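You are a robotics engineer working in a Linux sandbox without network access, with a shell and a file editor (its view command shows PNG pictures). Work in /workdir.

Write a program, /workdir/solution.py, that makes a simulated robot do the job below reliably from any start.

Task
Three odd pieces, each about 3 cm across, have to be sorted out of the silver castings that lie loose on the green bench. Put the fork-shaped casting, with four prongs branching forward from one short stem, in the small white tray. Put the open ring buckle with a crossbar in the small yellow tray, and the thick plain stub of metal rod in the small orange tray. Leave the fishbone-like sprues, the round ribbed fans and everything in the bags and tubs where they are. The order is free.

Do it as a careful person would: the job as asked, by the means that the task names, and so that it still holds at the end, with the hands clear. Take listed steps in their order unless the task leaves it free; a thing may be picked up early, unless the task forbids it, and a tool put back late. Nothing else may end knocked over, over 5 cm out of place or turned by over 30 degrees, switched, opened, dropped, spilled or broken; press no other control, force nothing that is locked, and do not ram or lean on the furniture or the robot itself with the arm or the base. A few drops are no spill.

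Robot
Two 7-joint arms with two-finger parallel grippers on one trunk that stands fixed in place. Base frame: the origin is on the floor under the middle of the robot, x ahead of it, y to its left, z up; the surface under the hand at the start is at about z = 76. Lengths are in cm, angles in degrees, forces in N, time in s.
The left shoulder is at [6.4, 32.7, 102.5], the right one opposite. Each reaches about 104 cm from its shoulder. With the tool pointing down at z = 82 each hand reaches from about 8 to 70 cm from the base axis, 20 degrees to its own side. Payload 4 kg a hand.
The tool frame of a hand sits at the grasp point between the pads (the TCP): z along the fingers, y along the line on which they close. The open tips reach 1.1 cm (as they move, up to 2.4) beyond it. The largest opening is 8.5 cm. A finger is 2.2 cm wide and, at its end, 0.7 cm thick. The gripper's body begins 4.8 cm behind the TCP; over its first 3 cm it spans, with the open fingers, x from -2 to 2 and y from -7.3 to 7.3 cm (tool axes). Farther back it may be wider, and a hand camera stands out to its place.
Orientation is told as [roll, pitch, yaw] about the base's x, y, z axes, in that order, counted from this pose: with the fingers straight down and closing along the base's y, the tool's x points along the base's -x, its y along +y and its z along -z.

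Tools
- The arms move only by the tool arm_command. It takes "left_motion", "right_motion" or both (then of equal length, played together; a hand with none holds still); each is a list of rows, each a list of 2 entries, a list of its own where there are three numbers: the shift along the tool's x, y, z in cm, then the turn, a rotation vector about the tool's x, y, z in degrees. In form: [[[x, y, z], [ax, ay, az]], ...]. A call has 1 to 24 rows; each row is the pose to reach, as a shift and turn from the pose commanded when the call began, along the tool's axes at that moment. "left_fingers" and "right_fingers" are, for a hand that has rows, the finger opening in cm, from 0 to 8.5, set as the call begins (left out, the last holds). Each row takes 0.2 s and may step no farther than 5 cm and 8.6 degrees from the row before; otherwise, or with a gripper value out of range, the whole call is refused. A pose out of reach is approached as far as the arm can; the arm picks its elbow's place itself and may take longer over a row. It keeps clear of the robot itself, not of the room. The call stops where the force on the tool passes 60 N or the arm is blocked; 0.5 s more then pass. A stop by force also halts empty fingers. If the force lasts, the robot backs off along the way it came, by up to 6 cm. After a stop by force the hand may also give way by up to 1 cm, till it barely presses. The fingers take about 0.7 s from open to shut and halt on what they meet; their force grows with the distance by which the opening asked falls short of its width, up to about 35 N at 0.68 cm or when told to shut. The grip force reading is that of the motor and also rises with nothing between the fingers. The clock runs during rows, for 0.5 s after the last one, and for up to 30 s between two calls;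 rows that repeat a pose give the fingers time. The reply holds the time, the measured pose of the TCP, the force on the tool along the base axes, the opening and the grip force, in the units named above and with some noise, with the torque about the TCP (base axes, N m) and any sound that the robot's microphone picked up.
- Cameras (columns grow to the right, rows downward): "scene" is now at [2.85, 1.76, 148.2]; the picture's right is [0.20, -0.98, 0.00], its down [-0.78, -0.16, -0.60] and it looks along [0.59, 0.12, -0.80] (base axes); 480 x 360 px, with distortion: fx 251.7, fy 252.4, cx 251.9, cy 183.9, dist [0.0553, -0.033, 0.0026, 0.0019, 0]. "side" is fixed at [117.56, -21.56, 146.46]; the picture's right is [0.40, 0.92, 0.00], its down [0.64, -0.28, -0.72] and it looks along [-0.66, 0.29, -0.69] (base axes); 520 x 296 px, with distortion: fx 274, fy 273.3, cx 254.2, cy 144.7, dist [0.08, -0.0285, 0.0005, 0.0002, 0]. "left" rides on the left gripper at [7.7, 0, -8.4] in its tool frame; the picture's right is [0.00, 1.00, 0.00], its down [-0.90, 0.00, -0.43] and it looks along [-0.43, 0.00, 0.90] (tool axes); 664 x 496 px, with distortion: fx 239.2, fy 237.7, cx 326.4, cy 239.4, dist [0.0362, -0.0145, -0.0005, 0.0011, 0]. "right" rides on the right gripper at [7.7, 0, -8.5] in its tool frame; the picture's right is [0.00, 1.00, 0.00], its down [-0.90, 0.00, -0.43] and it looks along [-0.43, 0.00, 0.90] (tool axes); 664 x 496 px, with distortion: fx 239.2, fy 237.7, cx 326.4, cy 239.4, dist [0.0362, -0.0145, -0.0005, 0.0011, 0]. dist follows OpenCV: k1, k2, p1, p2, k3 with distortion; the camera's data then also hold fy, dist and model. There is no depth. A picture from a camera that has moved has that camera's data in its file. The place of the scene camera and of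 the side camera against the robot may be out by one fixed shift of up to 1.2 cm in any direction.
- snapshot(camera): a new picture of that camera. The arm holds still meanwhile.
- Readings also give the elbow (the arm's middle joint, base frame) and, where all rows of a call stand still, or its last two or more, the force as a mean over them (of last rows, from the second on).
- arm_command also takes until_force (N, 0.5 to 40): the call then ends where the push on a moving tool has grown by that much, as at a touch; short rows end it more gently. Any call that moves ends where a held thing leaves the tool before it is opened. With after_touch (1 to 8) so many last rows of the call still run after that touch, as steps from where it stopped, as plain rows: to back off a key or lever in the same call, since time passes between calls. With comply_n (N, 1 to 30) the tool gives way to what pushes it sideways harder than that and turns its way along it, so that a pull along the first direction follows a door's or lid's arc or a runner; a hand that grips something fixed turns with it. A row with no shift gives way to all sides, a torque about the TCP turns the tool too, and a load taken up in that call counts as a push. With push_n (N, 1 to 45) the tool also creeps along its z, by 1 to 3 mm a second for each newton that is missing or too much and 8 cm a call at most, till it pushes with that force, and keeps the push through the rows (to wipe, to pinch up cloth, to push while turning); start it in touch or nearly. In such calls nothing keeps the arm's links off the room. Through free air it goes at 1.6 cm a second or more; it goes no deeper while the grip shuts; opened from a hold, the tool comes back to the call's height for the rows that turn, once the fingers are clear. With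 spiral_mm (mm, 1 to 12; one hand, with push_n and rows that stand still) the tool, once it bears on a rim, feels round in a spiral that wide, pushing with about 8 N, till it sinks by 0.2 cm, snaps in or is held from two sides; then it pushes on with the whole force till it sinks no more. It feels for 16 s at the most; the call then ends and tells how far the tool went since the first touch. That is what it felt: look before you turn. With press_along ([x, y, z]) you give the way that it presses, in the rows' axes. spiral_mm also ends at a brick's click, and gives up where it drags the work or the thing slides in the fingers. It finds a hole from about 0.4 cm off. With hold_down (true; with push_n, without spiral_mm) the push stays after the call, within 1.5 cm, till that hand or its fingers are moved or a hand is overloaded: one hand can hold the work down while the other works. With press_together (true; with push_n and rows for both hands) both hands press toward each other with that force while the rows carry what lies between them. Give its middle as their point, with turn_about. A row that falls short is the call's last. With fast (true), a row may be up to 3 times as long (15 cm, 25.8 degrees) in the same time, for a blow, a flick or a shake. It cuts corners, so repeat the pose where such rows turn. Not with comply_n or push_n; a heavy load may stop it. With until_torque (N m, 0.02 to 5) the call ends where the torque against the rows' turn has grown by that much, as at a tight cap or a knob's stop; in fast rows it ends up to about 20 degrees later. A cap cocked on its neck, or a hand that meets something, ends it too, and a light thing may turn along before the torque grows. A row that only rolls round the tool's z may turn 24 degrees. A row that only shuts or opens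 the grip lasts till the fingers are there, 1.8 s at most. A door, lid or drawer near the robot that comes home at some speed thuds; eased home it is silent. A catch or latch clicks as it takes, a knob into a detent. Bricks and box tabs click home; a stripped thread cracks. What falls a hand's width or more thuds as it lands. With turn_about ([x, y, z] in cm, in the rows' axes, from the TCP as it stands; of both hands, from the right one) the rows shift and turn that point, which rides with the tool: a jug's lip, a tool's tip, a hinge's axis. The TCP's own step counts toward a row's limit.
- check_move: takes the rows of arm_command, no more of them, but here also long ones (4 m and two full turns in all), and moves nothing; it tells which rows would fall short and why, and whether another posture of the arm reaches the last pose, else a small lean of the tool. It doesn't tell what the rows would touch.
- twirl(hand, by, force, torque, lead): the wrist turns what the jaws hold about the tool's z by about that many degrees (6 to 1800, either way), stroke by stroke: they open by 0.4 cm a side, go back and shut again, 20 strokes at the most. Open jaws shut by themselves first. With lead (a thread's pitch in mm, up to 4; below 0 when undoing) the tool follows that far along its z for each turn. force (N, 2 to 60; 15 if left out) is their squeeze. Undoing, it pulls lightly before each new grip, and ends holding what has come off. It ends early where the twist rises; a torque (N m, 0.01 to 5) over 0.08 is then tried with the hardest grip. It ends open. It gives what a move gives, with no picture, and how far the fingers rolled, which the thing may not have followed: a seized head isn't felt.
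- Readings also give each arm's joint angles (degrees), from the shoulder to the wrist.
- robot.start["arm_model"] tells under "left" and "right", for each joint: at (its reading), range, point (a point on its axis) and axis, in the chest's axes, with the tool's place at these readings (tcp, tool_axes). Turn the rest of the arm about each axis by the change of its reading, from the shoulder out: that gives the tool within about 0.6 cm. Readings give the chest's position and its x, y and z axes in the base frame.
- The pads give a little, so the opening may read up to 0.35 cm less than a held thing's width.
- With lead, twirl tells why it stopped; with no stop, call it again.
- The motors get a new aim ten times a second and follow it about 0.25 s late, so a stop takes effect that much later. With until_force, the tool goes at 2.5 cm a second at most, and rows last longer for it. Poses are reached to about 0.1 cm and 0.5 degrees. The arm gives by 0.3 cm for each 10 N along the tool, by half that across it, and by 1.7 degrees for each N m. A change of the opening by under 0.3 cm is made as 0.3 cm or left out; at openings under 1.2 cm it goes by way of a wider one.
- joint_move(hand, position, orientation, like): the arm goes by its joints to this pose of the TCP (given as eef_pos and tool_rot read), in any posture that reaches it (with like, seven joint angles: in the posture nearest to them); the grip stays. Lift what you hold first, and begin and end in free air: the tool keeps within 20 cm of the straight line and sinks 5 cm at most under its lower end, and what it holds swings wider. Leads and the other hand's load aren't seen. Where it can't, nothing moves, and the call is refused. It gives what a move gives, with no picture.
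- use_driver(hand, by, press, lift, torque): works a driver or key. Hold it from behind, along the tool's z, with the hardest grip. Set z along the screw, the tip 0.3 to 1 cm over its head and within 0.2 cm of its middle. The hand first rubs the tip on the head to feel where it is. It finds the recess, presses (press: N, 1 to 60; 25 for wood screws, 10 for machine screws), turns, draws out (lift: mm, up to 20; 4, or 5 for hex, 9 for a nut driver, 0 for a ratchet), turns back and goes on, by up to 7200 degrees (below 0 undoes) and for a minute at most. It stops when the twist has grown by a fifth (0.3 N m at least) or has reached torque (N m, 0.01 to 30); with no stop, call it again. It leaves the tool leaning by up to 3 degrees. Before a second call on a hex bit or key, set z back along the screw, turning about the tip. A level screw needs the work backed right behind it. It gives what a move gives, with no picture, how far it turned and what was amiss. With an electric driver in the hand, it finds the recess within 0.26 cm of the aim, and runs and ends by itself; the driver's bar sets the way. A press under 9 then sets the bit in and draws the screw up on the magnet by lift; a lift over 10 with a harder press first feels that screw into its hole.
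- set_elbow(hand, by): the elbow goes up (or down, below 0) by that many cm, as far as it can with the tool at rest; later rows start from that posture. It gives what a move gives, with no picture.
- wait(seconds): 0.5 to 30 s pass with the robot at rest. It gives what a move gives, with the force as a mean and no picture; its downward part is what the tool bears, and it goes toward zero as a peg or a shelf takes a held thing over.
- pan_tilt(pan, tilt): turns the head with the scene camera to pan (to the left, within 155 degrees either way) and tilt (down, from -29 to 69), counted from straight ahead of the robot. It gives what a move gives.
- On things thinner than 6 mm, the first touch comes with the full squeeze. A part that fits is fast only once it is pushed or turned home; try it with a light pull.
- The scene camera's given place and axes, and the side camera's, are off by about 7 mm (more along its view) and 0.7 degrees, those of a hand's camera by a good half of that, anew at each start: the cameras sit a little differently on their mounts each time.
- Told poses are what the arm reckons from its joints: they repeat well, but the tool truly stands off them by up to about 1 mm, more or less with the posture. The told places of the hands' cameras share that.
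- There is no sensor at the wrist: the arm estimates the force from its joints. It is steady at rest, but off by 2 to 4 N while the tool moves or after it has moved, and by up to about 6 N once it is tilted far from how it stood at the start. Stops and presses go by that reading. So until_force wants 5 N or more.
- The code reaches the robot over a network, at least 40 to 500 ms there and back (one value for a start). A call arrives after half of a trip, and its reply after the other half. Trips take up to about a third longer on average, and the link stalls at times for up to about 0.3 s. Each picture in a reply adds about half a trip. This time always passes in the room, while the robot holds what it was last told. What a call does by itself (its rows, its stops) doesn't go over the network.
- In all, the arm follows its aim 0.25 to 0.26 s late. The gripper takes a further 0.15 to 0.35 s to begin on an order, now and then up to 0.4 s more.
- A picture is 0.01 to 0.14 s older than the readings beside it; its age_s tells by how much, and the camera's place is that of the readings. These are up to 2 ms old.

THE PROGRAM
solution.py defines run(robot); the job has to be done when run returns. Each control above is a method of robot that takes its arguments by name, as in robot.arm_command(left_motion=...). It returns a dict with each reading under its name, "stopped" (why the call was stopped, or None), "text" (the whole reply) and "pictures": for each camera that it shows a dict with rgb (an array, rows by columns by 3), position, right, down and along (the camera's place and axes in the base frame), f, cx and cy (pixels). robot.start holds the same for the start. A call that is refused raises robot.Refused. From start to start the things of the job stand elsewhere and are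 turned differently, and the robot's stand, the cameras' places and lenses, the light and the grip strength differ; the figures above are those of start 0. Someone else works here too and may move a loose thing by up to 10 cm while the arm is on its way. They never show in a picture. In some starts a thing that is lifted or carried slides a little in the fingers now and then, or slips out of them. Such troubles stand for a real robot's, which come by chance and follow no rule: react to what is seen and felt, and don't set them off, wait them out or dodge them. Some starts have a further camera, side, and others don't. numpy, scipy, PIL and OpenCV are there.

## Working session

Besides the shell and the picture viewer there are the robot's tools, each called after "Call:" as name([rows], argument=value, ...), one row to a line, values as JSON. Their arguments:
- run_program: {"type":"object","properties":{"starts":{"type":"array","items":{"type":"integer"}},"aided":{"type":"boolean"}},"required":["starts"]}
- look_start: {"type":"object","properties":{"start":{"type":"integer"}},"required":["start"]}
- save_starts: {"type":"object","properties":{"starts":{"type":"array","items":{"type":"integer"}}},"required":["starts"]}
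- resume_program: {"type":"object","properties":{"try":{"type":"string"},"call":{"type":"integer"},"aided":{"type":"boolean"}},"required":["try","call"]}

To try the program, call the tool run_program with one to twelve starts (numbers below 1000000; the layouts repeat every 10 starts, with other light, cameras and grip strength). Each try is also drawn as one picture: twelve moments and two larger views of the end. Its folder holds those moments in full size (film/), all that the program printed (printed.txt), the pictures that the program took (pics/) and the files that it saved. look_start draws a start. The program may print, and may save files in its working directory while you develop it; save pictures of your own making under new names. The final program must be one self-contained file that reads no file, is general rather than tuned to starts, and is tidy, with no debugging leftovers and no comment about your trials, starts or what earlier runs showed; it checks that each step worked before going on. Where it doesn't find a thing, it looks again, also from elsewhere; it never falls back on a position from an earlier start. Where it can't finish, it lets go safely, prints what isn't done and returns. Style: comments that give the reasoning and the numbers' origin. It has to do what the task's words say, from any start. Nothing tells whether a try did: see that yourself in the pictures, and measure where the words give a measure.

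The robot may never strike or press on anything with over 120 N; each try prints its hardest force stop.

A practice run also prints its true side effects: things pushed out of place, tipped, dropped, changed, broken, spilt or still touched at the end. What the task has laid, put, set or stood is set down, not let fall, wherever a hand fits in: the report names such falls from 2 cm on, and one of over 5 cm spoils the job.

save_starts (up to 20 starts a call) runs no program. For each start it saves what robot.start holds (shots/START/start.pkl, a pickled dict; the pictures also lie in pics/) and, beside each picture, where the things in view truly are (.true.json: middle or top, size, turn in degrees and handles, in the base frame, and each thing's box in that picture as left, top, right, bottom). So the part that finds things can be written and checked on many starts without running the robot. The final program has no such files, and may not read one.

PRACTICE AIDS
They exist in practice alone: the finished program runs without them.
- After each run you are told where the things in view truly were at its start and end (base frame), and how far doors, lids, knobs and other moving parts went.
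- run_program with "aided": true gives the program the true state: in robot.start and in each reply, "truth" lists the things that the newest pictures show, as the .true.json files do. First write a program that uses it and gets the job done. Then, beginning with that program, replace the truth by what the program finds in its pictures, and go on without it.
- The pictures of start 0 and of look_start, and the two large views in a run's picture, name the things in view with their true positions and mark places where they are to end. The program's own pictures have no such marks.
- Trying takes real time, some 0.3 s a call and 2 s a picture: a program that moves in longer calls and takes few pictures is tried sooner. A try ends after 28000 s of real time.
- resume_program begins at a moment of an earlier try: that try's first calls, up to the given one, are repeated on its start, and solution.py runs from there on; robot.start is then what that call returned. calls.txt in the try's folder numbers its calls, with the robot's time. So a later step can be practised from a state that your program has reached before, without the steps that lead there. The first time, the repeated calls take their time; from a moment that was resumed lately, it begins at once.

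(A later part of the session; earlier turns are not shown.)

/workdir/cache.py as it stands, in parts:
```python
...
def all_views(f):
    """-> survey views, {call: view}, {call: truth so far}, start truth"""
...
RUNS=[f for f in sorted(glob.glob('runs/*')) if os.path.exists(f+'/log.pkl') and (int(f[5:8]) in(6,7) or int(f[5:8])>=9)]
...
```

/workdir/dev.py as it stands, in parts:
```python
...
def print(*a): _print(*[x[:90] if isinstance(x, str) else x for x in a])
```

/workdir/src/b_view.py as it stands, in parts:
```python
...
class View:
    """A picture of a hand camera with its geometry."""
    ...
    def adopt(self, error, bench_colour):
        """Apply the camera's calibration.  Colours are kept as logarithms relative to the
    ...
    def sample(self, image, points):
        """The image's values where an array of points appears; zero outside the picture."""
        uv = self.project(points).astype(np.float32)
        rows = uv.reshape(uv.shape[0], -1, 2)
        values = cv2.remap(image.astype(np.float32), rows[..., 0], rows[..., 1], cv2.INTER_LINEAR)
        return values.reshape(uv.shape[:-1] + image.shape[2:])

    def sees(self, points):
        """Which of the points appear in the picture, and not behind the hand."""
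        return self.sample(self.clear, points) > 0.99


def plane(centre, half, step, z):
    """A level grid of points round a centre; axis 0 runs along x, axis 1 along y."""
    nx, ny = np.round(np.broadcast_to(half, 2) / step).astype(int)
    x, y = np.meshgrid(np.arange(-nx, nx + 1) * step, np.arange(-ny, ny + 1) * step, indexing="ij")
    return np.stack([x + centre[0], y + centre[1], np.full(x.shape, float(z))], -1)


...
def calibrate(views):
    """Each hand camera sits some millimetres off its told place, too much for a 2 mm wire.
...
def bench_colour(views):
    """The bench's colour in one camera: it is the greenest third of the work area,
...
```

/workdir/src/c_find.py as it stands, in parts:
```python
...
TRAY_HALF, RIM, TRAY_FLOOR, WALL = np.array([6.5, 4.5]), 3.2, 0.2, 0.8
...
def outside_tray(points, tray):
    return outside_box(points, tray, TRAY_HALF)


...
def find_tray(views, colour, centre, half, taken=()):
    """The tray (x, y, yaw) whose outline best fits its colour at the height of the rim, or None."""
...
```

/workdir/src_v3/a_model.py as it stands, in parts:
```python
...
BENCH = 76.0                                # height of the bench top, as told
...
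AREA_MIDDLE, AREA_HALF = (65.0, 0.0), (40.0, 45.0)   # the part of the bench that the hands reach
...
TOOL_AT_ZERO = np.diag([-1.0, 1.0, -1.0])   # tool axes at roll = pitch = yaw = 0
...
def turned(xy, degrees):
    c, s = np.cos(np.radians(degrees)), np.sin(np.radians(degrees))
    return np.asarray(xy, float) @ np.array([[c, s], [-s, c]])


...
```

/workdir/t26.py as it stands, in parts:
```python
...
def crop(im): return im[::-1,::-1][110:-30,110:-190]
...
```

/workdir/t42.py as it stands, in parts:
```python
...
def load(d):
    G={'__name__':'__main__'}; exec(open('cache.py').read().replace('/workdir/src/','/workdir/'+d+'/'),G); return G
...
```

View /workdir/view/m.png

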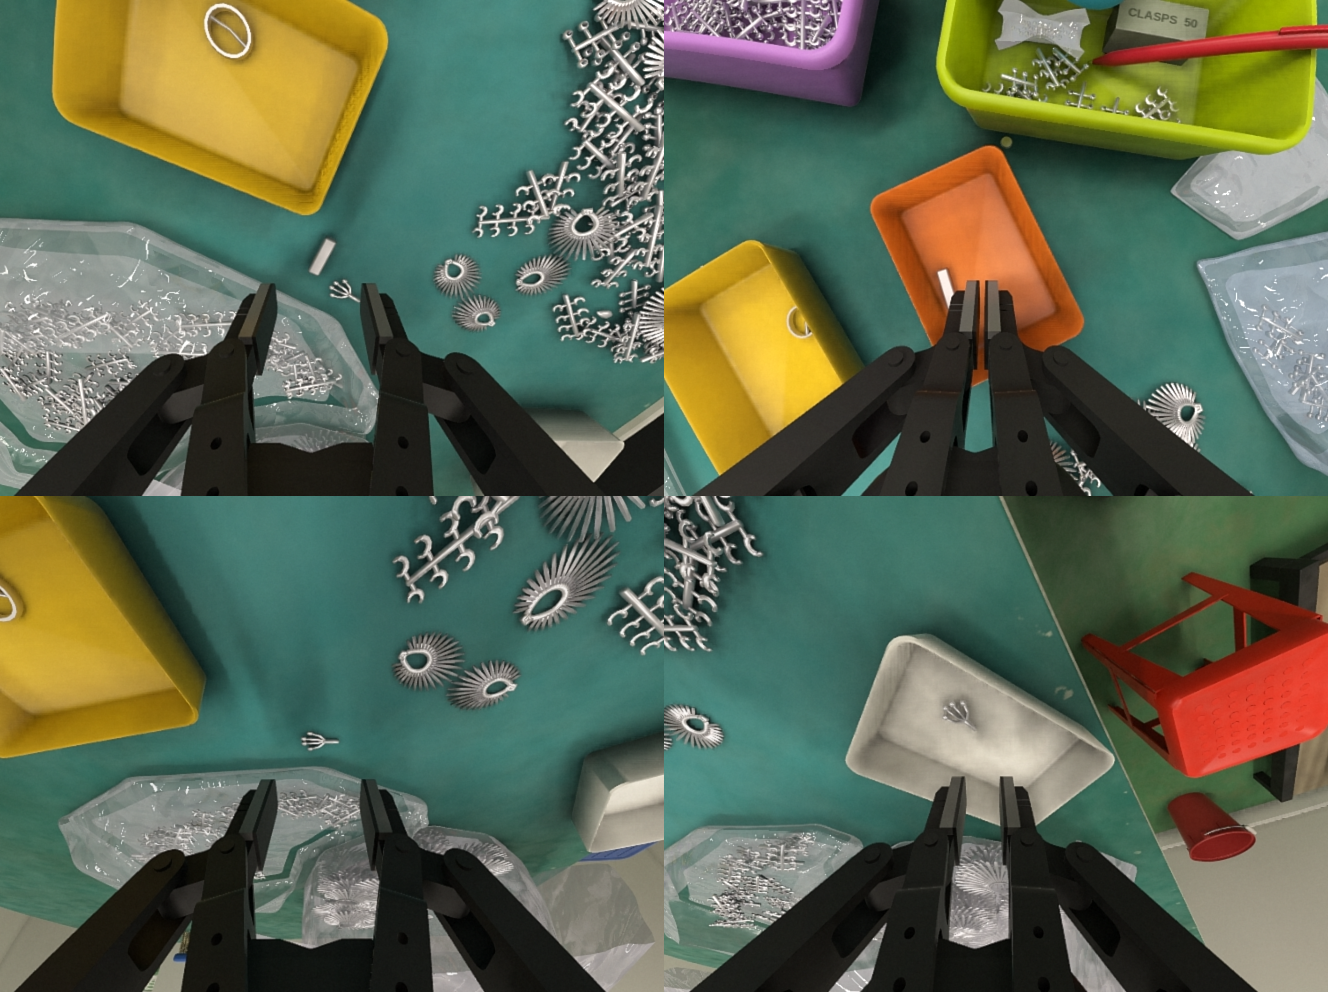

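```bash
cd /workdir && cat > endpics.py <<'P'
import sys,glob,json,numpy as np,cv2
from PIL import Image, ImageDraw
run=sys.argv[1]
tiles=[]
for d in sorted(glob.glob(f'runs/{run}_start*')):
    if len(sys.argv)>2 and d.split('start')[1] not in sys.argv[2:]: continue
    L=sorted(glob.glob(d+'/pics/*_left.json'))[-5:]
    R=sorted(glob.glob(d+'/pics/*_right.json'))[-5:]
    row=[]
    for f,box in ((L[1],(130,20,580,400)),(R[3],(100,0,550,380))):
        im=Image.open(f[:-4]+'png').crop(box).resize((400,338))
        ImageDraw.Draw(im).text((4,4),d.split('_')[1]+' '+f.split('/')[-1][:-5],fill=(255,255,0))
        row.append(im)
    tiles+=row
n=4
m=Image.new('RGB',(400*n,338*((len(tiles)+n-1)//n)))
for i,t in enumerate(tiles): m.paste(t,((i%n)*400,(i//n)*338))
m.save('view/m.png')
P
python endpics.py 015 101 102 104 108 109 100
```

```text
(no output)
```

View /workdir/view/m.png

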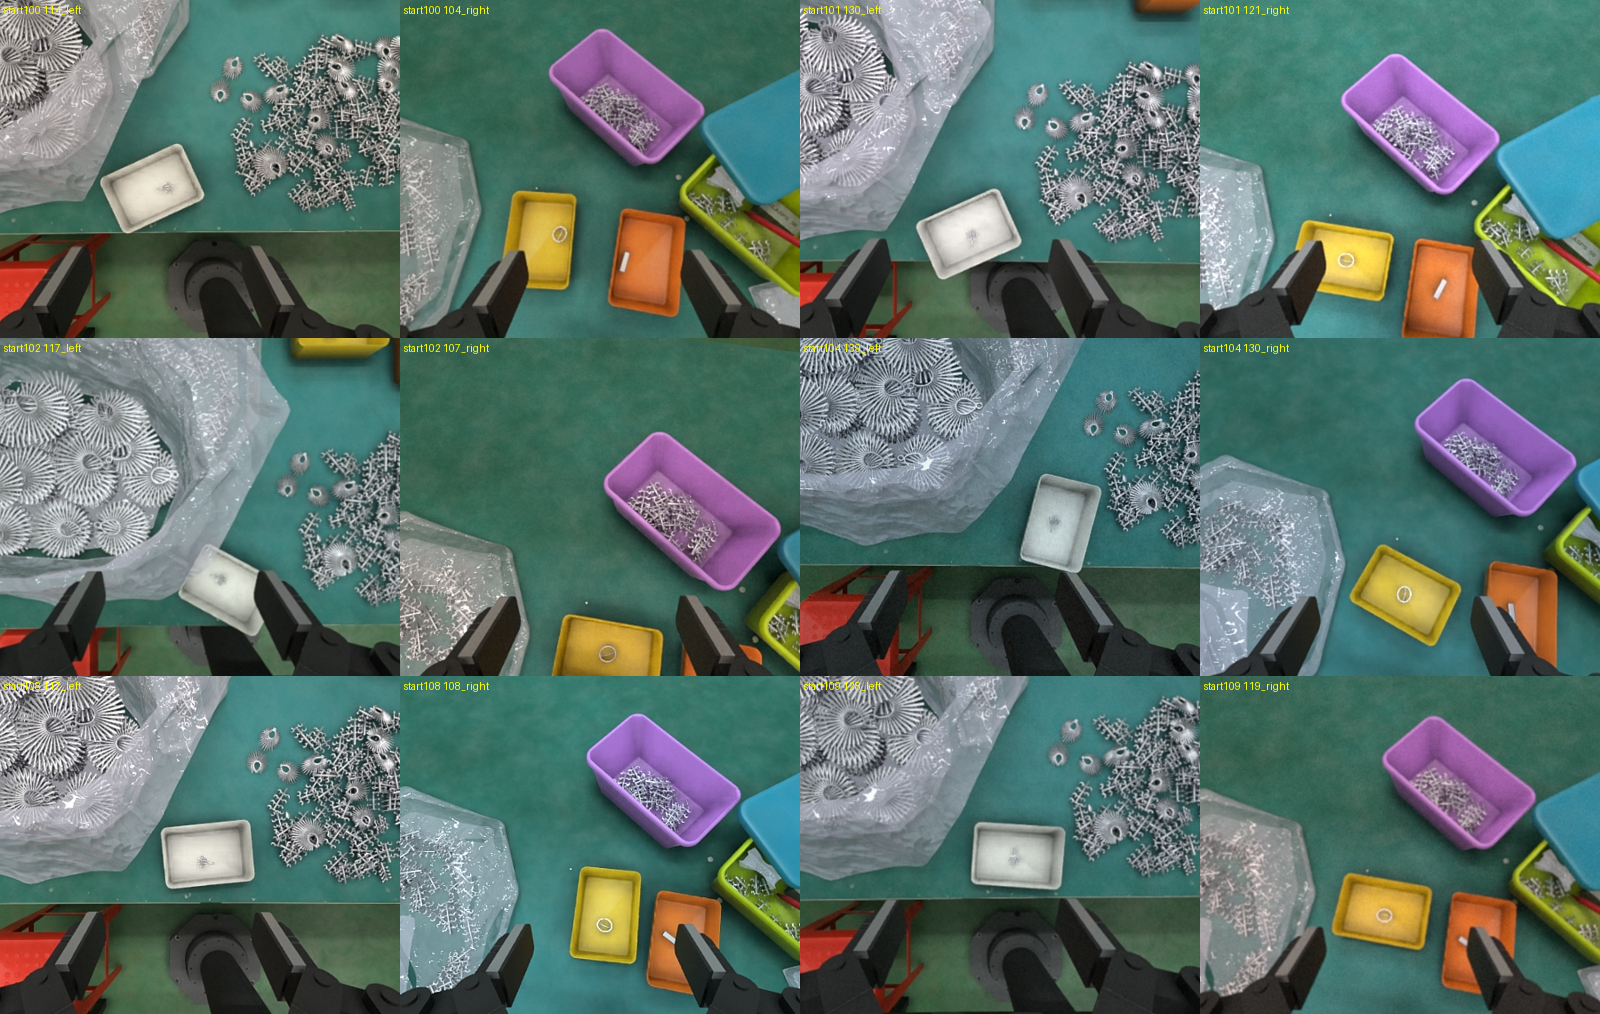

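Call:
run_program(starts=[210,311,412,513,614,715,816,917,1018,1119], aided=false)

```text
start 210: the program ran to its end; ended at 218 s after 98 calls; force stops 0; side effects: none; picture: runs/016_start210/film.png
truly, at the start (base frame, cm): four-prong sprue middle [72.4, 15.4, 76.2], turned 174.0 degrees; sorting tray middle [47.0, 22.7, 77.6], turned 114.0 degrees; runner stub middle [75.5, 13.5, 76.3], turned -87.0 degrees; sorting tray middle [84.0, -8.0, 77.6], turned 0.0 degrees; ring buckle middle [74.3, 3.2, 76.2], turned -94.0 degrees; sorting tray middle [84.4, 6.9, 77.6], turned -174.0 degrees; short hoop sprue middle [50.8, -16.5, 77.4], turned -51.0 degrees; hoop sprue middle [53.3, -12.6, 77.7], turned -30.0 degrees; hoop sprue middle [52.6, -16.3, 76.7], turned -39.0 degrees; hoop sprue middle [50.7, -14.1, 77.1], turned -97.0 degrees; hoop sprue middle [49.5, -18.4, 76.5], turned -126.0 degrees; hoop sprue middle [53.5, -18.7, 76.5], turned -14.0 degrees; long stud sprue middle [51.7, -11.2, 77.7], turned -162.0 degrees; short hoop sprue middle [48.3, -17.7, 76.2], turned -120.0 degrees; long stud sprue middle [50.7, -14.2, 76.5], turned 111.0 degrees; long stud sprue middle [57.7, -17.0, 76.9], turned 74.0 degrees
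truly, at the end (base frame, cm): four-prong sprue middle [47.0, 22.6, 76.4], turned 138.0 degrees; sorting tray middle [47.0, 22.7, 77.6], turned 114.0 degrees; runner stub middle [82.6, -8.0, 76.6], turned -26.0 degrees; sorting tray middle [84.0, -8.0, 77.6], turned 0.0 degrees; ring buckle middle [84.2, 6.9, 76.4], turned -81.0 degrees; sorting tray middle [84.4, 6.9, 77.6], turned -174.0 degrees; stud sprue middle [46.4, -36.5, 76.9], turned 62.0 degrees; stud sprue middle [46.4, -37.5, 76.6], turned -78.0 degrees; stud sprue middle [46.2, -37.3, 76.2], turned 123.0 degrees; stud sprue middle [45.1, -33.7, 76.9], turned -114.0 degrees; stud sprue middle [45.1, -34.4, 76.6], turned -78.0 degrees; stud sprue middle [45.7, -34.2, 76.2], turned -64.0 degrees; flat plastic pouch middle [49.1, -35.3, 76.9]; large fan pendant middle [55.9, 47.0, 78.8], turned -92.0 degrees; large fan pendant middle [56.1, 46.8, 78.4], turned 160.0 degrees; stud sprue middle [51.7, -35.8, 77.2], turned 160.0 degrees
ring buckle: set down in the yellow tray
rod stub: set down in the orange tray
fork: set down in the white tray
rod stub: is in the orange tray
ring buckle: is in the yellow tray
fork: is in the white tray

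start 311: the program ran to its end; ended at 448 s after 190 calls; force stops 0; side effects: none; picture: runs/016_start311/film.png
truly, at the start (base frame, cm): four-prong sprue middle [69.7, -8.4, 76.2], turned -168.0 degrees; sorting tray middle [39.9, 20.7, 77.6], turned -66.0 degrees; runner stub middle [73.6, 13.1, 76.3], turned 95.0 degrees; sorting tray middle [79.0, -8.0, 77.6], turned 0.0 degrees; ring buckle middle [69.5, 4.9, 76.2], turned 175.0 degrees; sorting tray middle [81.0, 6.0, 77.6], turned -90.0 degrees; long stud sprue middle [52.7, -17.0, 76.9], turned 74.0 degrees; short hoop sprue middle [45.8, -16.5, 77.4], turned -51.0 degrees; hoop sprue middle [48.3, -12.6, 77.7], turned -30.0 degrees; hoop sprue middle [48.5, -18.7, 76.5], turned -14.0 degrees; hoop sprue middle [47.6, -16.3, 76.7], turned -39.0 degrees; short hoop sprue middle [51.4, -16.0, 76.5], turned 25.0 degrees; short hoop sprue middle [55.0, -17.3, 76.6], turned -172.0 degrees; bud sprue middle [54.2, -12.9, 77.2], turned 149.0 degrees; long stud sprue middle [57.2, -27.7, 78.3], turned 116.0 degrees; hoop sprue middle [45.7, -14.1, 77.1], turned -97.0 degrees
truly, at the end (base frame, cm): four-prong sprue middle [41.7, 22.8, 76.4], turned 25.0 degrees; sorting tray middle [39.9, 20.7, 77.6], turned -66.0 degrees; runner stub middle [78.8, -8.0, 76.6], turned 157.0 degrees; sorting tray middle [79.0, -8.0, 77.6], turned 0.0 degrees; ring buckle middle [81.5, 5.6, 76.4], turned 178.0 degrees; sorting tray middle [81.0, 6.0, 77.6], turned -90.0 degrees; stud sprue middle [41.4, -36.5, 76.9], turned 62.0 degrees; stud sprue middle [41.4, -37.5, 76.6], turned -78.0 degrees; stud sprue middle [41.2, -37.3, 76.2], turned 123.0 degrees; large fan pendant middle [50.9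, 46.9, 78.8], turned -92.0 degrees; stud sprue middle [40.1, -33.7, 76.9], turned -114.0 degrees; stud sprue middle [40.1, -34.4, 76.6], turned -78.0 degrees; large fan pendant middle [51.1, 46.8, 78.4], turned 160.0 degrees; flat plastic pouch middle [44.1, -35.3, 76.9]; stud sprue middle [40.7, -34.2, 76.2], turned -64.0 degrees; large fan pendant middle [51.0, 46.9, 78.0], turned -9.0 degrees
ring buckle: the fingers closed on nothing
rod stub: set down in the orange tray
fork: it slipped out of the fingers
ring buckle: set down in the yellow tray
rod stub: is in the orange tray
ring buckle: is in the yellow tray
fork: NOT DONE, is not seen in the white tray

start 412: the program ran to its end; ended at 273 s after 116 calls; force stops 0; side effects: none; picture: runs/016_start412/film.png
truly, at the start (base frame, cm): four-prong sprue middle [64.4, 0.3, 76.2], turned 90.0 degrees; sorting tray middle [36.7, 12.1, 77.6], turned -119.0 degrees; runner stub middle [64.0, -13.7, 76.3], turned 109.0 degrees; sorting tray middle [74.0, -18.0, 77.6], turned 0.0 degrees; ring buckle middle [68.6, -1.4, 76.2], turned 113.0 degrees; sorting tray middle [76.0, -4.0, 77.6], turned -90.0 degrees; stud sprue middle [47.2, -18.9, 77.6], turned 101.0 degrees; bud sprue middle [49.2, -22.8, 77.2], turned 149.0 degrees; hoop sprue middle [43.3, -22.6, 77.7], turned -30.0 degrees; short hoop sprue middle [48.9, -18.3, 77.1], turned 4.0 degrees; hoop sprue middle [47.7, -21.3, 76.9], turned -177.0 degrees; small fan pendant middle [51.9, -16.7, 77.2], turned 43.0 degrees; bud sprue middle [45.4, -22.5, 76.9], turned 92.0 degrees; long stud sprue middle [41.7, -21.2, 77.7], turned -162.0 degrees; small fan pendant middle [53.2, -23.4, 76.7], turned 153.0 degrees; hoop sprue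 middle [51.0, -24.0, 76.6], turned -138.0 degrees
truly, at the end (base frame, cm): four-prong sprue middle [36.6, 12.0, 76.4], turned 66.0 degrees; sorting tray middle [36.7, 12.1, 77.6], turned -119.0 degrees; runner stub middle [74.0, -17.7, 76.6], turned 97.0 degrees; sorting tray middle [74.0, -18.0, 77.6], turned 0.0 degrees; ring buckle middle [75.9, -4.1, 76.4], turned 113.0 degrees; sorting tray middle [76.0, -4.0, 77.6], turned -90.0 degrees; stud sprue middle [36.4, -46.5, 76.9], turned 62.0 degrees; stud sprue middle [35.1, -43.7, 76.9], turned -114.0 degrees; stud sprue middle [35.1, -44.4, 76.6], turned -78.0 degrees; flat plastic pouch middle [39.1, -45.3, 76.9]; stud sprue middle [36.4, -47.5, 76.6], turned -78.0 degrees; stud sprue middle [40.9, -43.2, 77.2], turned 25.0 degrees; stud sprue middle [41.7, -45.8, 77.2], turned 160.0 degrees; stud sprue middle [35.7, -44.2, 76.2], turned -64.0 degrees; stud sprue middle [36.2, -47.3, 76.2], turned 123.0 degrees; stud sprue middle [41.2, -44.3, 76.8], turned -136.0 degrees
fork: the fingers closed on nothing
rod stub: set down in the orange tray
fork: set down in the white tray
ring buckle: set down in the yellow tray
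rod stub: is in the orange tray
ring buckle: is in the yellow tray
fork: is in the white tray

start 513: the program ran to its end; ended at 270 s after 118 calls; force stops 0; side effects: none; picture: runs/016_start513/film.png
truly, at the start (base frame, cm): four-prong sprue middle [72.5, 9.2, 76.2], turned -79.0 degrees; sorting tray middle [42.3, 17.8, 77.6], turned 11.0 degrees; runner stub middle [70.6, 0.2, 76.3], turned -18.0 degrees; sorting tray middle [79.0, -13.0, 77.6], turned 0.0 degrees; ring buckle middle [69.6, -4.3, 76.2], turned -170.0 degrees; sorting tray middle [81.0, 1.0, 77.6], turned -90.0 degrees; hoop sprue middle [48.3, -17.6, 77.7], turned -30.0 degrees; stud sprue middle [52.2, -13.9, 77.6], turned 101.0 degrees; long stud sprue middle [46.7, -16.2, 77.7], turned -162.0 degrees; bud sprue middle [54.2, -17.8, 77.2], turned 149.0 degrees; bud sprue middle [50.4, -17.5, 76.9], turned 92.0 degrees; hoop sprue middle [52.7, -16.3, 76.9], turned -177.0 degrees; short hoop sprue middle [45.8, -21.5, 77.4], turned -51.0 degrees; long stud sprue middle [52.8, -22.0, 76.9], turned 74.0 degrees; hoop sprue middle [45.7, -19.1, 77.1], turned -97.0 degrees; bud sprue middle [52.6, -18.7, 76.5], turned -25.0 degrees
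truly, at the end (base frame, cm): sorting tray middle [42.3, 17.8, 77.6], turned 11.0 degrees; runner stub middle [79.1, -12.9, 76.6], turned -7.0 degrees; sorting tray middle [79.0, -13.0, 77.6], turned 0.0 degrees; ring buckle middle [81.0, 0.8, 76.4], turned -86.0 degrees; sorting tray middle [81.0, 1.0, 77.6], turned -90.0 degrees; stud sprue middle [41.4, -41.5, 76.9], turned 62.0 degrees; stud sprue middle [41.4, -42.5, 76.6], turned -78.0 degrees; stud sprue middle [40.1, -38.7, 76.9], turned -114.0 degrees; stud sprue middle [40.1, -39.4, 76.6], turned -78.0 degrees; stud sprue middle [41.2, -42.3, 76.2], turned 123.0 degrees; flat plastic pouch middle [44.1, -40.3, 76.9]; stud sprue middle [40.7, -39.2, 76.2], turned -64.0 degrees; stud sprue middle [46.7, -40.8, 77.2], turned 160.0 degrees; stud sprue middle [45.9, -38.2, 77.2], turned 25.0 degrees; stud sprue middle [46.2, -39.3, 76.8], turned -136.0 degrees; large fan pendant middle [50.9, 42.0, 78.8], turned -92.0 degrees
rod stub: set down in the orange tray
ring buckle: set down in the yellow tray
fork: stopped in row 16 (left hand): the held thing left the tool; the commanded pose is now the measured one
fork: set down in the white tray
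rod stub: is in the orange tray
ring buckle: is in the yellow tray
fork: is in the white tray

start 614: the program ran to its end; ended at 214 s after 98 calls; force stops 0; side effects: none; picture: runs/016_start614/film.png
truly, at the start (base frame, cm): four-prong sprue middle [75.2, 3.4, 76.2], turned -5.0 degrees; sorting tray middle [46.8, 8.2, 77.6], turned 166.0 degrees; runner stub middle [73.5, -10.7, 76.3], turned 117.0 degrees; sorting tray middle [84.0, -18.0, 77.6], turned 0.0 degrees; ring buckle middle [74.3, -18.0, 76.2], turned 152.0 degrees; sorting tray middle [84.1, -2.6, 77.6], turned 71.0 degrees; long stud sprue middle [51.7, -21.2, 77.7], turned -162.0 degrees; hoop sprue middle [53.3, -22.6, 77.7], turned -30.0 degrees; short hoop sprue middle [50.8, -26.5, 77.4], turned -51.0 degrees; hoop sprue middle [50.7, -24.1, 77.1], turned -97.0 degrees; short hoop sprue middle [48.7, -23.1, 76.6], turned 12.0 degrees; stud sprue middle [57.2, -18.9, 77.6], turned 101.0 degrees; short hoop sprue middle [48.1, -17.4, 76.8], turned -175.0 degrees; hoop sprue middle [52.6, -26.3, 76.7], turned -39.0 degrees; long stud sprue middle [50.7, -24.2, 76.5], turned 111.0 degrees; bud sprue middle [55.4, -22.5, 76.9], turned 92.0 degrees
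truly, at the end (base frame, cm): four-prong sprue middle [46.7, 8.2, 76.4], turned -16.0 degrees; sorting tray middle [46.8, 8.2, 77.6], turned 166.0 degrees; runner stub middle [84.2, -17.9, 76.6], turned 178.0 degrees; sorting tray middle [84.0, -18.0, 77.6], turned 0.0 degrees; ring buckle middle [83.9, -2.5, 76.4], turned 180.0 degrees; sorting tray middle [84.1, -2.6, 77.6], turned 71.0 degrees; stud sprue middle [45.1, -43.7, 76.9], turned -114.0 degrees; stud sprue middle [45.1, -44.4, 76.6], turned -78.0 degrees; stud sprue middle [46.4, -46.5, 76.9], turned 62.0 degrees; stud sprue middle [46.4, -47.5, 76.6], turned -78.0 degrees; stud sprue middle [45.7, -44.2, 76.2], turned -64.0 degrees; stud sprue middle [46.2, -47.3, 76.2], turned 123.0 degrees; flat plastic pouch middle [49.1, -45.3, 76.9]; stud sprue middle [50.9, -43.2, 77.2], turned 25.0 degrees; stud sprue middle [51.7, -45.8, 77.2], turned 160.0 degrees; stud sprue middle [51.2, -44.4, 76.8], turned -136.0 degrees
rod stub: set down in the orange tray
ring buckle: set down in the yellow tray
fork: set down in the white tray
rod stub: is in the orange tray
ring buckle: is in the yellow tray
fork: is in the white tray

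start 715: the program ran to its end; ended at 271 s after 102 calls; force stops 0; side effects: none; picture: runs/016_start715/film.png
truly, at the start (base frame, cm): four-prong sprue middle [67.7, 4.9, 76.2], turned -6.0 degrees; sorting tray middle [42.0, 13.2, 77.6], turned -102.0 degrees; runner stub middle [67.3, -4.0, 76.3], turned -92.0 degrees; sorting tray middle [79.0, -18.0, 77.6], turned 0.0 degrees; ring buckle middle [70.0, -12.0, 76.2], turned -90.0 degrees; sorting tray middle [77.7, -2.5, 77.6], turned -116.0 degrees; hoop sprue middle [48.3, -22.6, 77.7], turned -30.0 degrees; long stud sprue middle [52.8, -27.0, 76.9], turned 74.0 degrees; bud sprue middle [54.2, -22.8, 77.2], turned 149.0 degrees; long stud sprue middle [46.7, -21.2, 77.7], turned -162.0 degrees; stud sprue middle [52.2, -18.9, 77.6], turned 101.0 degrees; bud sprue middle [50.4, -22.5, 76.9], turned 92.0 degrees; short hoop sprue middle [45.8, -26.5, 77.4], turned -51.0 degrees; short hoop sprue middle [51.4, -26.0, 76.5], turned 25.0 degrees; hoop sprue middle [52.7, -21.3, 76.9], turned -177.0 degrees; bud sprue middle [52.6, -23.7, 76.5], turned -25.0 degrees
truly, at the end (base frame, cm): sorting tray middle [42.0, 13.2, 77.6], turned -102.0 degrees; runner stub middle [79.1, -17.9, 76.6], turned 6.0 degrees; sorting tray middle [79.0, -18.0, 77.6], turned 0.0 degrees; ring buckle middle [77.6, -2.5, 76.4], turned -90.0 degrees; sorting tray middle [77.7, -2.5, 77.6], turned -116.0 degrees; stud sprue middle [40.1, -43.7, 76.9], turned -114.0 degrees; stud sprue middle [41.4, -46.5, 76.9], turned 62.0 degrees; stud sprue middle [40.1, -44.4, 76.6], turned -78.0 degrees; stud sprue middle [41.4, -47.5, 76.6], turned -78.0 degrees; stud sprue middle [40.7, -44.2,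 76.2], turned -64.0 degrees; stud sprue middle [41.2, -47.3, 76.2], turned 123.0 degrees; flat plastic pouch middle [44.1, -45.3, 76.9]; stud sprue middle [45.9, -43.2, 77.2], turned 25.0 degrees; stud sprue middle [46.7, -45.8, 77.2], turned 160.0 degrees; stud sprue middle [46.2, -44.3, 76.8], turned -136.0 degrees; stud sprue middle [47.2, -46.4, 76.8], turned 166.0 degrees
rod stub: set down in the orange tray
ring buckle: set down in the yellow tray
fork: set down in the white tray
rod stub: is in the orange tray
ring buckle: is in the yellow tray
fork: is in the white tray

start 816: the program ran to its end; ended at 226 s after 103 calls; force stops 0; side effects: none; picture: runs/016_start816/film.png
truly, at the start (base frame, cm): four-prong sprue middle [62.4, 4.9, 76.2], turned -161.0 degrees; sorting tray middle [41.8, 15.6, 77.6], turned -179.0 degrees; runner stub middle [63.0, -1.0, 76.3], turned -90.0 degrees; sorting tray middle [74.0, -13.0, 77.6], turned 0.0 degrees; ring buckle middle [68.6, -5.7, 76.2], turned -143.0 degrees; sorting tray middle [74.2, 3.7, 77.6], turned 7.0 degrees; large fan pendant middle [53.4, 28.5, 79.1], turned -88.0 degrees; large fan pendant middle [53.8, 28.7, 78.7], turned 63.0 degrees; large fan pendant middle [57.3, 31.0, 80.2], turned 123.0 degrees; large fan pendant middle [53.5, 28.9, 78.4], turned 41.0 degrees; large fan pendant middle [53.2, 28.6, 78.0], turned 131.0 degrees; hoop sprue middle [60.9, 19.0, 77.4], turned -147.0 degrees; large fan pendant middle [53.5, 28.8, 77.6], turned -84.0 degrees; large fan pendant middle [53.4, 28.6, 77.3], turned 103.0 degrees; hoop sprue middle [62.2, 19.1, 77.2], turned 121.0 degrees; hoop sprue middle [60.8, 18.5, 76.6], turned -46.0 degrees
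truly, at the end (base frame, cm): four-prong sprue middle [41.7, 15.4, 76.4], turned -114.0 degrees; sorting tray middle [41.8, 15.6, 77.6], turned -179.0 degrees; runner stub middle [74.0, -13.0, 76.6], turned -78.0 degrees; sorting tray middle [74.0, -13.0, 77.6], turned 0.0 degrees; ring buckle middle [71.3, 4.7, 76.4], turned 157.0 degrees; sorting tray middle [71.3, 4.4, 77.6], turned 6.0 degrees; stud sprue middle [36.4, -41.5, 76.9], turned 62.0 degrees; stud sprue middle [36.4, -42.5, 76.6], turned -78.0 degrees; stud sprue middle [35.1, -38.7, 76.9], turned -114.0 degrees; flat plastic pouch middle [39.1, -40.3, 76.9]; stud sprue middle [36.2, -42.3, 76.2], turned 123.0 degrees; large fan pendant middle [45.9, 42.0, 78.8], turned -92.0 degrees; stud sprue middle [35.1, -39.4, 76.6], turned -78.0 degrees; stud sprue middle [41.7, -40.8, 77.2], turned 160.0 degrees; stud sprue middle [40.9, -38.2, 77.2], turned 25.0 degrees; stud sprue middle [35.7, -39.2, 76.2], turned -64.0 degrees
rod stub: set down in the orange tray
fork: set down in the white tray
ring buckle: set down in the yellow tray
rod stub: is in the orange tray
ring buckle: is in the yellow tray
fork: is in the white tray

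start 917: the program ran to its end; ended at 254 s after 103 calls; force stops 0; side effects: none; picture: runs/016_start917/film.png
truly, at the start (base frame, cm): four-prong sprue middle [63.4, 10.4, 76.2], turned -161.0 degrees; sorting tray middle [41.2, 15.9, 77.6], turned -6.0 degrees; runner stub middle [62.8, 0.0, 76.3], turned 83.0 degrees; sorting tray middle [74.0, -13.0, 77.6], turned 0.0 degrees; ring buckle middle [67.2, 8.7, 76.2], turned 69.0 degrees; sorting tray middle [73.8, 0.0, 77.6], turned 169.0 degrees; large fan pendant middle [53.4, 28.5, 79.1], turned -88.0 degrees; large fan pendant middle [53.8, 28.7, 78.7], turned 63.0 degrees; large fan pendant middle [57.3, 31.0, 80.2], turned 123.0 degrees; large fan pendant middle [53.5, 28.9, 78.4], turned 41.0 degrees; large fan pendant middle [53.2, 28.6, 78.0], turned 131.0 degrees; large fan pendant middle [45.8, 33.2, 78.0], turned 80.0 degrees; stud sprue middle [47.2, -13.9, 77.6], turned 101.0 degrees; large fan pendant middle [53.5, 28.8, 77.6], turned -84.0 degrees; small fan pendant middle [51.9, -11.7, 77.2], turned 43.0 degrees; large fan pendant middle [45.9, 33.3, 77.7], turned -128.0 degrees
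truly, at the end (base frame, cm): sorting tray middle [41.2, 15.9, 77.6], turned -6.0 degrees; runner stub middle [73.9, -13.1, 76.6], turned -168.0 degrees; sorting tray middle [74.0, -13.0, 77.6], turned 0.0 degrees; ring buckle middle [72.7, 0.1, 76.4], turned 73.0 degrees; sorting tray middle [73.8, 0.0, 77.6], turned 169.0 degrees; stud sprue middle [36.4, -41.5, 76.9], turned 62.0 degrees; stud sprue middle [36.4, -42.5, 76.6], turned -78.0 degrees; stud sprue middle [35.1, -38.7, 76.9], turned -114.0 degrees; flat plastic pouch middle [39.1, -40.3, 76.9]; stud sprue middle [36.2, -42.3, 76.2], turned 123.0 degrees; stud sprue middle [35.1, -39.4, 76.6], turned -78.0 degrees; stud sprue middle [41.7, -40.8, 77.2], turned 160.0 degrees; large fan pendant middle [45.9, 42.0, 78.8], turned -92.0 degrees; stud sprue middle [40.9, -38.2, 77.2], turned 25.0 degrees; stud sprue middle [35.7, -39.2, 76.2], turned -64.0 degrees; stud sprue middle [42.2, -41.4, 76.8], turned 166.0 degrees
rod stub: set down in the orange tray
ring buckle: stopped in row 14 (left hand): the held thing left the tool; the commanded pose is now the measured one
fork: set down in the white tray
rod stub: is in the orange tray
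ring buckle: is in the yellow tray
fork: is in the white tray

start 1018: the program ran to its end; ended at 556 s after 205 calls; force stops 0; side effects: none; picture: runs/016_start1018/film.png
truly, at the start (base frame, cm): sorting tray middle [47.7, 15.3, 77.6], turned -84.0 degrees; runner stub middle [79.5, 9.3, 76.3], turned -92.0 degrees; sorting tray middle [84.0, -13.0, 77.6], turned 0.0 degrees; ring buckle middle [84.9, 9.5, 76.2], turned 55.0 degrees; sorting tray middle [85.9, -1.9, 77.6], turned -176.0 degrees; short hoop sprue middle [50.8, -21.5, 77.4], turned -51.0 degrees; hoop sprue middle [50.7, -19.1, 77.1], turned -97.0 degrees; hoop sprue middle [53.3, -17.6, 77.7], turned -30.0 degrees; long stud sprue middle [51.7, -16.2, 77.7], turned -162.0 degrees; hoop sprue middle [52.6, -21.3, 76.7], turned -39.0 degrees; hoop sprue middle [49.5, -23.4, 76.5], turned -126.0 degrees; hoop sprue middle [53.5, -23.7, 76.5], turned -14.0 degrees; short hoop sprue middle [48.3, -22.7, 76.2], turned -120.0 degrees; long stud sprue middle [50.7, -19.2, 76.5], turned 111.0 degrees; short hoop sprue middle [48.7, -18.1, 76.6], turned 12.0 degrees; bud sprue middle [55.4, -17.5, 76.9], turned 92.0 degrees
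truly, at the end (base frame, cm): four-prong sprue middle [51.0, 14.3, 76.8], turned -105.0 degrees; sorting tray middle [47.7, 15.3, 77.6], turned -84.0 degrees; runner stub middle [83.7, -12.7, 76.6], turned -166.0 degrees; sorting tray middle [84.0, -13.0, 77.6], turned 0.0 degrees; ring buckle middle [85.8, -1.8, 76.4], turned 67.0 degrees; sorting tray middle [85.9, -1.9, 77.6], turned -176.0 degrees; stud sprue middle [46.4, -41.5, 76.9], turned 62.0 degrees; stud sprue middle [45.1, -38.7, 76.9], turned -114.0 degrees; stud sprue middle [45.1, -39.4, 76.6], turned -78.0 degrees; stud sprue middle [46.4, -42.5, 76.6], turned -78.0 degrees; stud sprue middle [46.2, -42.3, 76.2], turned 123.0 degrees; stud sprue middle [45.7, -39.2, 76.2], turned -64.0 degrees; flat plastic pouch middle [49.1, -40.3, 76.9]; stud sprue middle [50.9, -38.2, 77.2], turned 25.0 degrees; stud sprue middle [51.7, -40.8, 77.2], turned 160.0 degrees; stud sprue middle [51.2, -39.3, 76.8], turned -136.0 degrees
fork: stopped in row 17 (right hand): the held thing left the tool; the commanded pose is now the measured one
fork: stopped in row 17 (left hand): the held thing left the tool; the commanded pose is now the measured one
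rod stub: stopped in row 9 (right hand): the held thing left the tool; the commanded pose is now the measured one
rod stub: set down in the orange tray
ring buckle: set down in the yellow tray
rod stub: is in the orange tray
ring buckle: is in the yellow tray
fork: NOT DONE, is not seen in the white tray

start 1119: the program ran to its end; ended at 278 s after 119 calls; force stops 0; side effects: none; picture: runs/016_start1119/film.png
truly, at the start (base frame, cm): four-prong sprue middle [76.1, 9.4, 76.2], turned 48.0 degrees; sorting tray middle [46.6, 14.1, 77.6], turned -95.0 degrees; runner stub middle [78.2, 6.7, 76.3], turned 4.0 degrees; sorting tray middle [84.0, -13.0, 77.6], turned 0.0 degrees; ring buckle middle [72.7, 0.4, 76.2], turned -103.0 degrees; sorting tray middle [86.0, 1.0, 77.6], turned -90.0 degrees; short hoop sprue middle [50.8, -21.5, 77.4], turned -51.0 degrees; hoop sprue middle [53.3, -17.6, 77.7], turned -30.0 degrees; hoop sprue middle [53.5, -23.7, 76.5], turned -14.0 degrees; hoop sprue middle [52.6, -21.3, 76.7], turned -39.0 degrees; long stud sprue middle [57.8, -22.0, 76.9], turned 74.0 degrees; hoop sprue middle [50.7, -19.1, 77.1], turned -97.0 degrees; hoop sprue middle [49.5, -23.4, 76.5], turned -126.0 degrees; short hoop sprue middle [56.4, -21.0, 76.5], turned 25.0 degrees; long stud sprue middle [51.7, -16.2, 77.7], turned -162.0 degrees; bud sprue middle [55.4, -17.5, 76.9], turned 92.0 degrees
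truly, at the end (base frame, cm): four-prong sprue middle [46.4, 14.1, 76.4], turned 59.0 degrees; sorting tray middle [46.6, 14.1, 77.6], turned -95.0 degrees; runner stub middle [83.8, -12.9, 76.6], turned 4.0 degrees; sorting tray middle [84.0, -13.0, 77.6], turned 0.0 degrees; ring buckle middle [86.6, 1.0, 76.4], turned -93.0 degrees; sorting tray middle [86.0, 1.0, 77.6], turned -90.0 degrees; stud sprue middle [46.4, -41.5, 76.9], turned 62.0 degrees; stud sprue middle [45.1, -38.7, 76.9], turned -114.0 degrees; stud sprue middle [46.4, -42.5, 76.6], turned -78.0 degrees; stud sprue middle [45.1, -39.4, 76.6], turned -78.0 degrees; stud sprue middle [46.2, -42.3, 76.2], turned 123.0 degrees; stud sprue middle [45.7, -39.2, 76.2], turned -64.0 degrees; flat plastic pouch middle [49.1, -40.3, 76.9]; stud sprue middle [50.9, -38.2, 77.2], turned 25.0 degrees; stud sprue middle [51.7, -40.8, 77.2], turned 160.0 degrees; stud sprue middle [51.2, -39.3, 76.8], turned -136.0 degrees
ring buckle: stopped in row 3 (left hand): the held thing left the tool; the commanded pose is now the measured one
ring buckle: set down in the yellow tray
rod stub: set down in the orange tray
fork: set down in the white tray
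rod stub: is in the orange tray
ring buckle: is in the yellow tray
fork: is in the white tray
```

```bash
cd /workdir && cat cache.py; cat > tray_tiles.py <<'P'
import sys,glob,json,numpy as np,cv2
from PIL import Image, ImageDraw
d=sys.argv[1]; c=np.array([float(x) for x in sys.argv[2:4]]+[76.5]); n0=int(sys.argv[4]); N=int(sys.argv[5])
tiles=[]
for f in sorted(glob.glob(d+'/pics/*_left.json')+glob.glob(d+'/pics/*_right.json')):
    if int(f.split('/')[-1][:3])<n0: continue
    j=json.load(open(f)); A=np.array([j['right'],j['down'],j['along']]); l=A@(c-np.array(j['position']))
    if l[2]<=0: continue
    u=j['f']*l[0]/l[2]+j['cx']; v=j['fy']*l[1]/l[2]+j['cy']
    if not(10<u<654 and 10<v<400): continue
    r=j['f']*7/l[2]
    im=Image.open(f[:-4]+'png').crop((int(u-r),int(v-r),int(u+r),int(v+r))).resize((320,320),Image.BICUBIC)
    ImageDraw.Draw(im).text((4,4),f.split('/')[-1][:-5],fill=(255,255,0)); tiles.append(im)
tiles=tiles[:N]
m=Image.new('RGB',(320*5,320*((len(tiles)+4)//5)))
for i,t in enumerate(tiles): m.paste(t,((i%5)*320,(i//5)*320))
m.save(sys.argv[6])
P
python tray_tiles.py runs/016_start311 41.7 22.8 85 5 view/a.png; python tray_tiles.py runs/016_start1018 51 14.3 62 10 view/b.png
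python - <<'P'
from PIL import Image
a,b=Image.open('/workdir/view/a.png'),Image.open('/workdir/view/b.png')
m=Image.new('RGB',(1600,a.size[1]+b.size[1])); m.paste(a,(0,0)); m.paste(b,(0,a.size[1])); m.save('/workdir/view/m.png')
P
```

```text
"""first-survey views of all recorded runs, cached"""
import pickle,os,glob,sys
for f in('a_model','b_view','c_find','d_plan'): exec(open(f'/workdir/src/{f}.py').read())
from data import *
def all_views(f):
    """-> survey views, {call: view}, {call: truth so far}, start truth"""
    L=pickle.load(open(f+'/log.pkl','rb')); V={}; last=L[0][2]; TT={}; T=truth_of(L[0][2].get('truth',[]))
    S=[View(h,L[0][2]['pictures'][h],L[0][2]) for h in HANDS]
    for i,(n,kw,r,t) in enumerate(L[1:],1):
        if n=='snapshot':
            h=kw['camera']
            if h in HANDS: V[i]=View(h,r['pictures'][h],last); TT[i]=truth_of(r.get('truth',[]))
        elif 'time_s' in r: last=r
    n=9 if '006' in f else 7 if '004' in f else 10
    S+=list(V.values())[:n]
    for i in list(V)[:n][::-1]:
        if '004' not in f: T={**TT[i],**T}
    if not os.path.exists(f+'/cal.pkl'): pickle.dump(calibrate(S),open(f+'/cal.pkl','wb'))
    for h,e in pickle.load(open(f+'/cal.pkl','rb')).items():
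        c=bench_colour([v for v in S if v.hand==h])
        for v in S[:2]+list(V.values()):
            if v.hand==h: v.adopt(e,c)
    return S,V,TT,T
RUNS=[f for f in sorted(glob.glob('runs/*')) if os.path.exists(f+'/log.pkl') and (int(f[5:8]) in(6,7) or int(f[5:8])>=9)]
K={'stub':STUB,'ring':RING,'fork':FORK}
np.set_printoptions(suppress=True,linewidth=220,precision=2)
```

View /workdir/view/m.png

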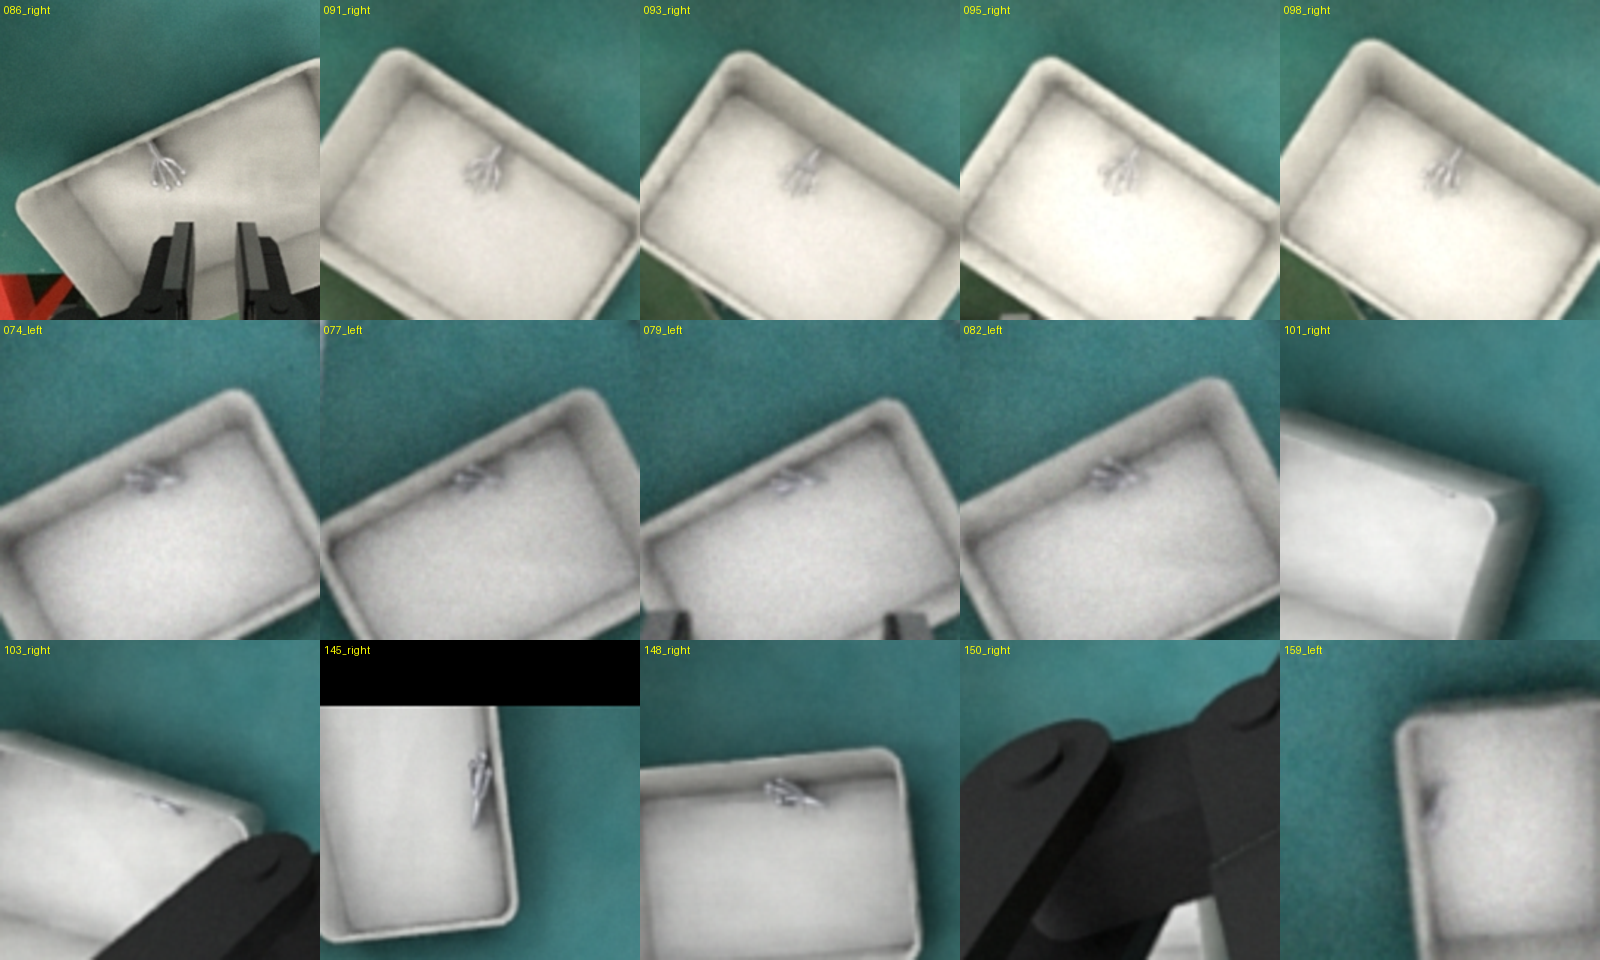

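```bash
cd /workdir && cat data.py | head -40; cat > plain.py <<'P'
"""views of runs without a log, from their pictures"""
from cache import *
import json
from PIL import Image
def plain_views(d):
    V={}
    for f in sorted(glob.glob(d+'/pics/*_left.json')+glob.glob(d+'/pics/*_right.json')):
        j=json.load(open(f)); h=f.split('_')[-1][:-5]; j['rgb']=np.array(Image.open(f[:-4]+'png').convert('RGB'))
        A=np.array([j['right'],j['down'],j['along']]).T
        M=np.array([[0,1,0],[-0.9026,0,-0.4305],[-0.4305,0,0.9026]]).T
        u,_,v=np.linalg.svd(A@M.T); R=u@v
        p=np.array(j['position'])-R@[7.7,0,-8.45]
        r={h+'_eef_pos':p,h+'_tool_rot':Rotation.from_matrix(R@TOOL_AT_ZERO).as_euler('xyz',degrees=True),h+'_grip_width':8.5}
        V[f.split('/')[-1][:-5]]=View(h,j,r)
    S=list(V.values())[:12]
    if not os.path.exists(d+'/cal.pkl'): pickle.dump(calibrate(S),open(d+'/cal.pkl','wb'))
    for h,e in pickle.load(open(d+'/cal.pkl','rb')).items():
        c=bench_colour([v for v in S if v.hand==h])
        for v in V.values():
            if v.hand==h: v.adopt(e,c)
    return S,V
PLAIN=[f for f in sorted(glob.glob('runs/*')) if int(f[5:8])>=15]
P
cat > t50.py <<'P'
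from plain import *
from multiprocessing import Pool
cv2.setNumThreads(1)
def crops(views,tray):
    out=[]
    loc=plane((0,0),(7,5),0.1,BENCH+0.5); g=loc.copy(); g[...,:2]=turned(loc[...,:2],tray[2])+tray[:2]
    for v in views:
        foot,above=v.position[:2],v.position[2]-BENCH-0.5
        rim=foot+(g[...,:2]-foot)*(above-(RIM-0.5))/above
        ok=v.sees(g)&(outside_tray(rim,tray)<-0.5)&(outside_tray(g,tray)<-0.5)
        if ok.sum()>500: out.append((v.sample(v.tone,g).astype(np.float16),ok,v.position-np.r_[tray[:2],BENCH],v.sample(v.rgb,g).astype(np.uint8)))
    return out
def job(f):
    if f in PLAIN: S,V=plain_views(f)
    else: S,V,TT,T=all_views(f)
    E=list(V.values())[-10:]
    t0=find_tray(S,'white',AREA_MIDDLE,AREA_HALF); t1=find_tray(E,'white',AREA_MIDDLE,AREA_HALF)
    return f,crops(S,t0),(crops(E,t1) if t1 is not None else [])
with Pool(os.cpu_count()) as p: R=p.map(job,[f for f in RUNS if int(f[5:8])>=9]+PLAIN,1)
pickle.dump(R,open('white.pkl','wb')); print(len(R))
P
nproc; time python t50.py
```

```text
import pickle,glob,numpy as np
NAMES={'four-prong sprue':'fork','ring buckle':'ring','runner stub':'stub'}
def truth_of(tl,T=None):
    T={} if T is None else T
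    for t in tl:
        if t['name'] in NAMES: T[NAMES[t['name']]]=np.r_[t['centre'],t['yaw'],t.get('tilt',0)]
        if t['name']=='sorting tray':
            c=t['centre']; k='white' if c[0]<60 else ('orange' if abs(t['yaw'])<1e-6 else 'yellow')
            T[k]=np.r_[c,t['yaw']]
    return T
def load(folder):
    L=pickle.load(open(folder+'/log.pkl','rb')); out=[]; T={}; last=L[0][2]
    for h in('left','right'): out.append((h,last['pictures'][h],last))
    truth_of(last.get('truth',[]),T)
    for n,kw,r,t in L[1:]:
        if n=='snapshot':
            h=kw['camera']; out.append((h,r['pictures'][h],last)); truth_of(r.get('truth',[]),T)
        elif 'time_s' in r: last=r
    return out,T,L
def survey_views(f,G,n=None):
    CAL=pickle.load(open('cal.pkl','rb'))
    P,T,L=load(f); V=[G['View'](*p) for p in P][:n or (11 if '006' in f else 9)]
    if '004' in f: T=truth_of(L[0][2]['truth'])
    for h in ('left','right'):
        W=[v for v in V if v.hand==h]; c=G['bench_colour'](W)
        for v in W: v.adopt(CAL[f][h],c)
    return V,T
SETS=[f'runs/006_start{s}' for s in range(20,30)]+['runs/004_start0','runs/004_start3']
2
60
real	2m19.109s
user	4m14.524s
sys	0m13.770s
```

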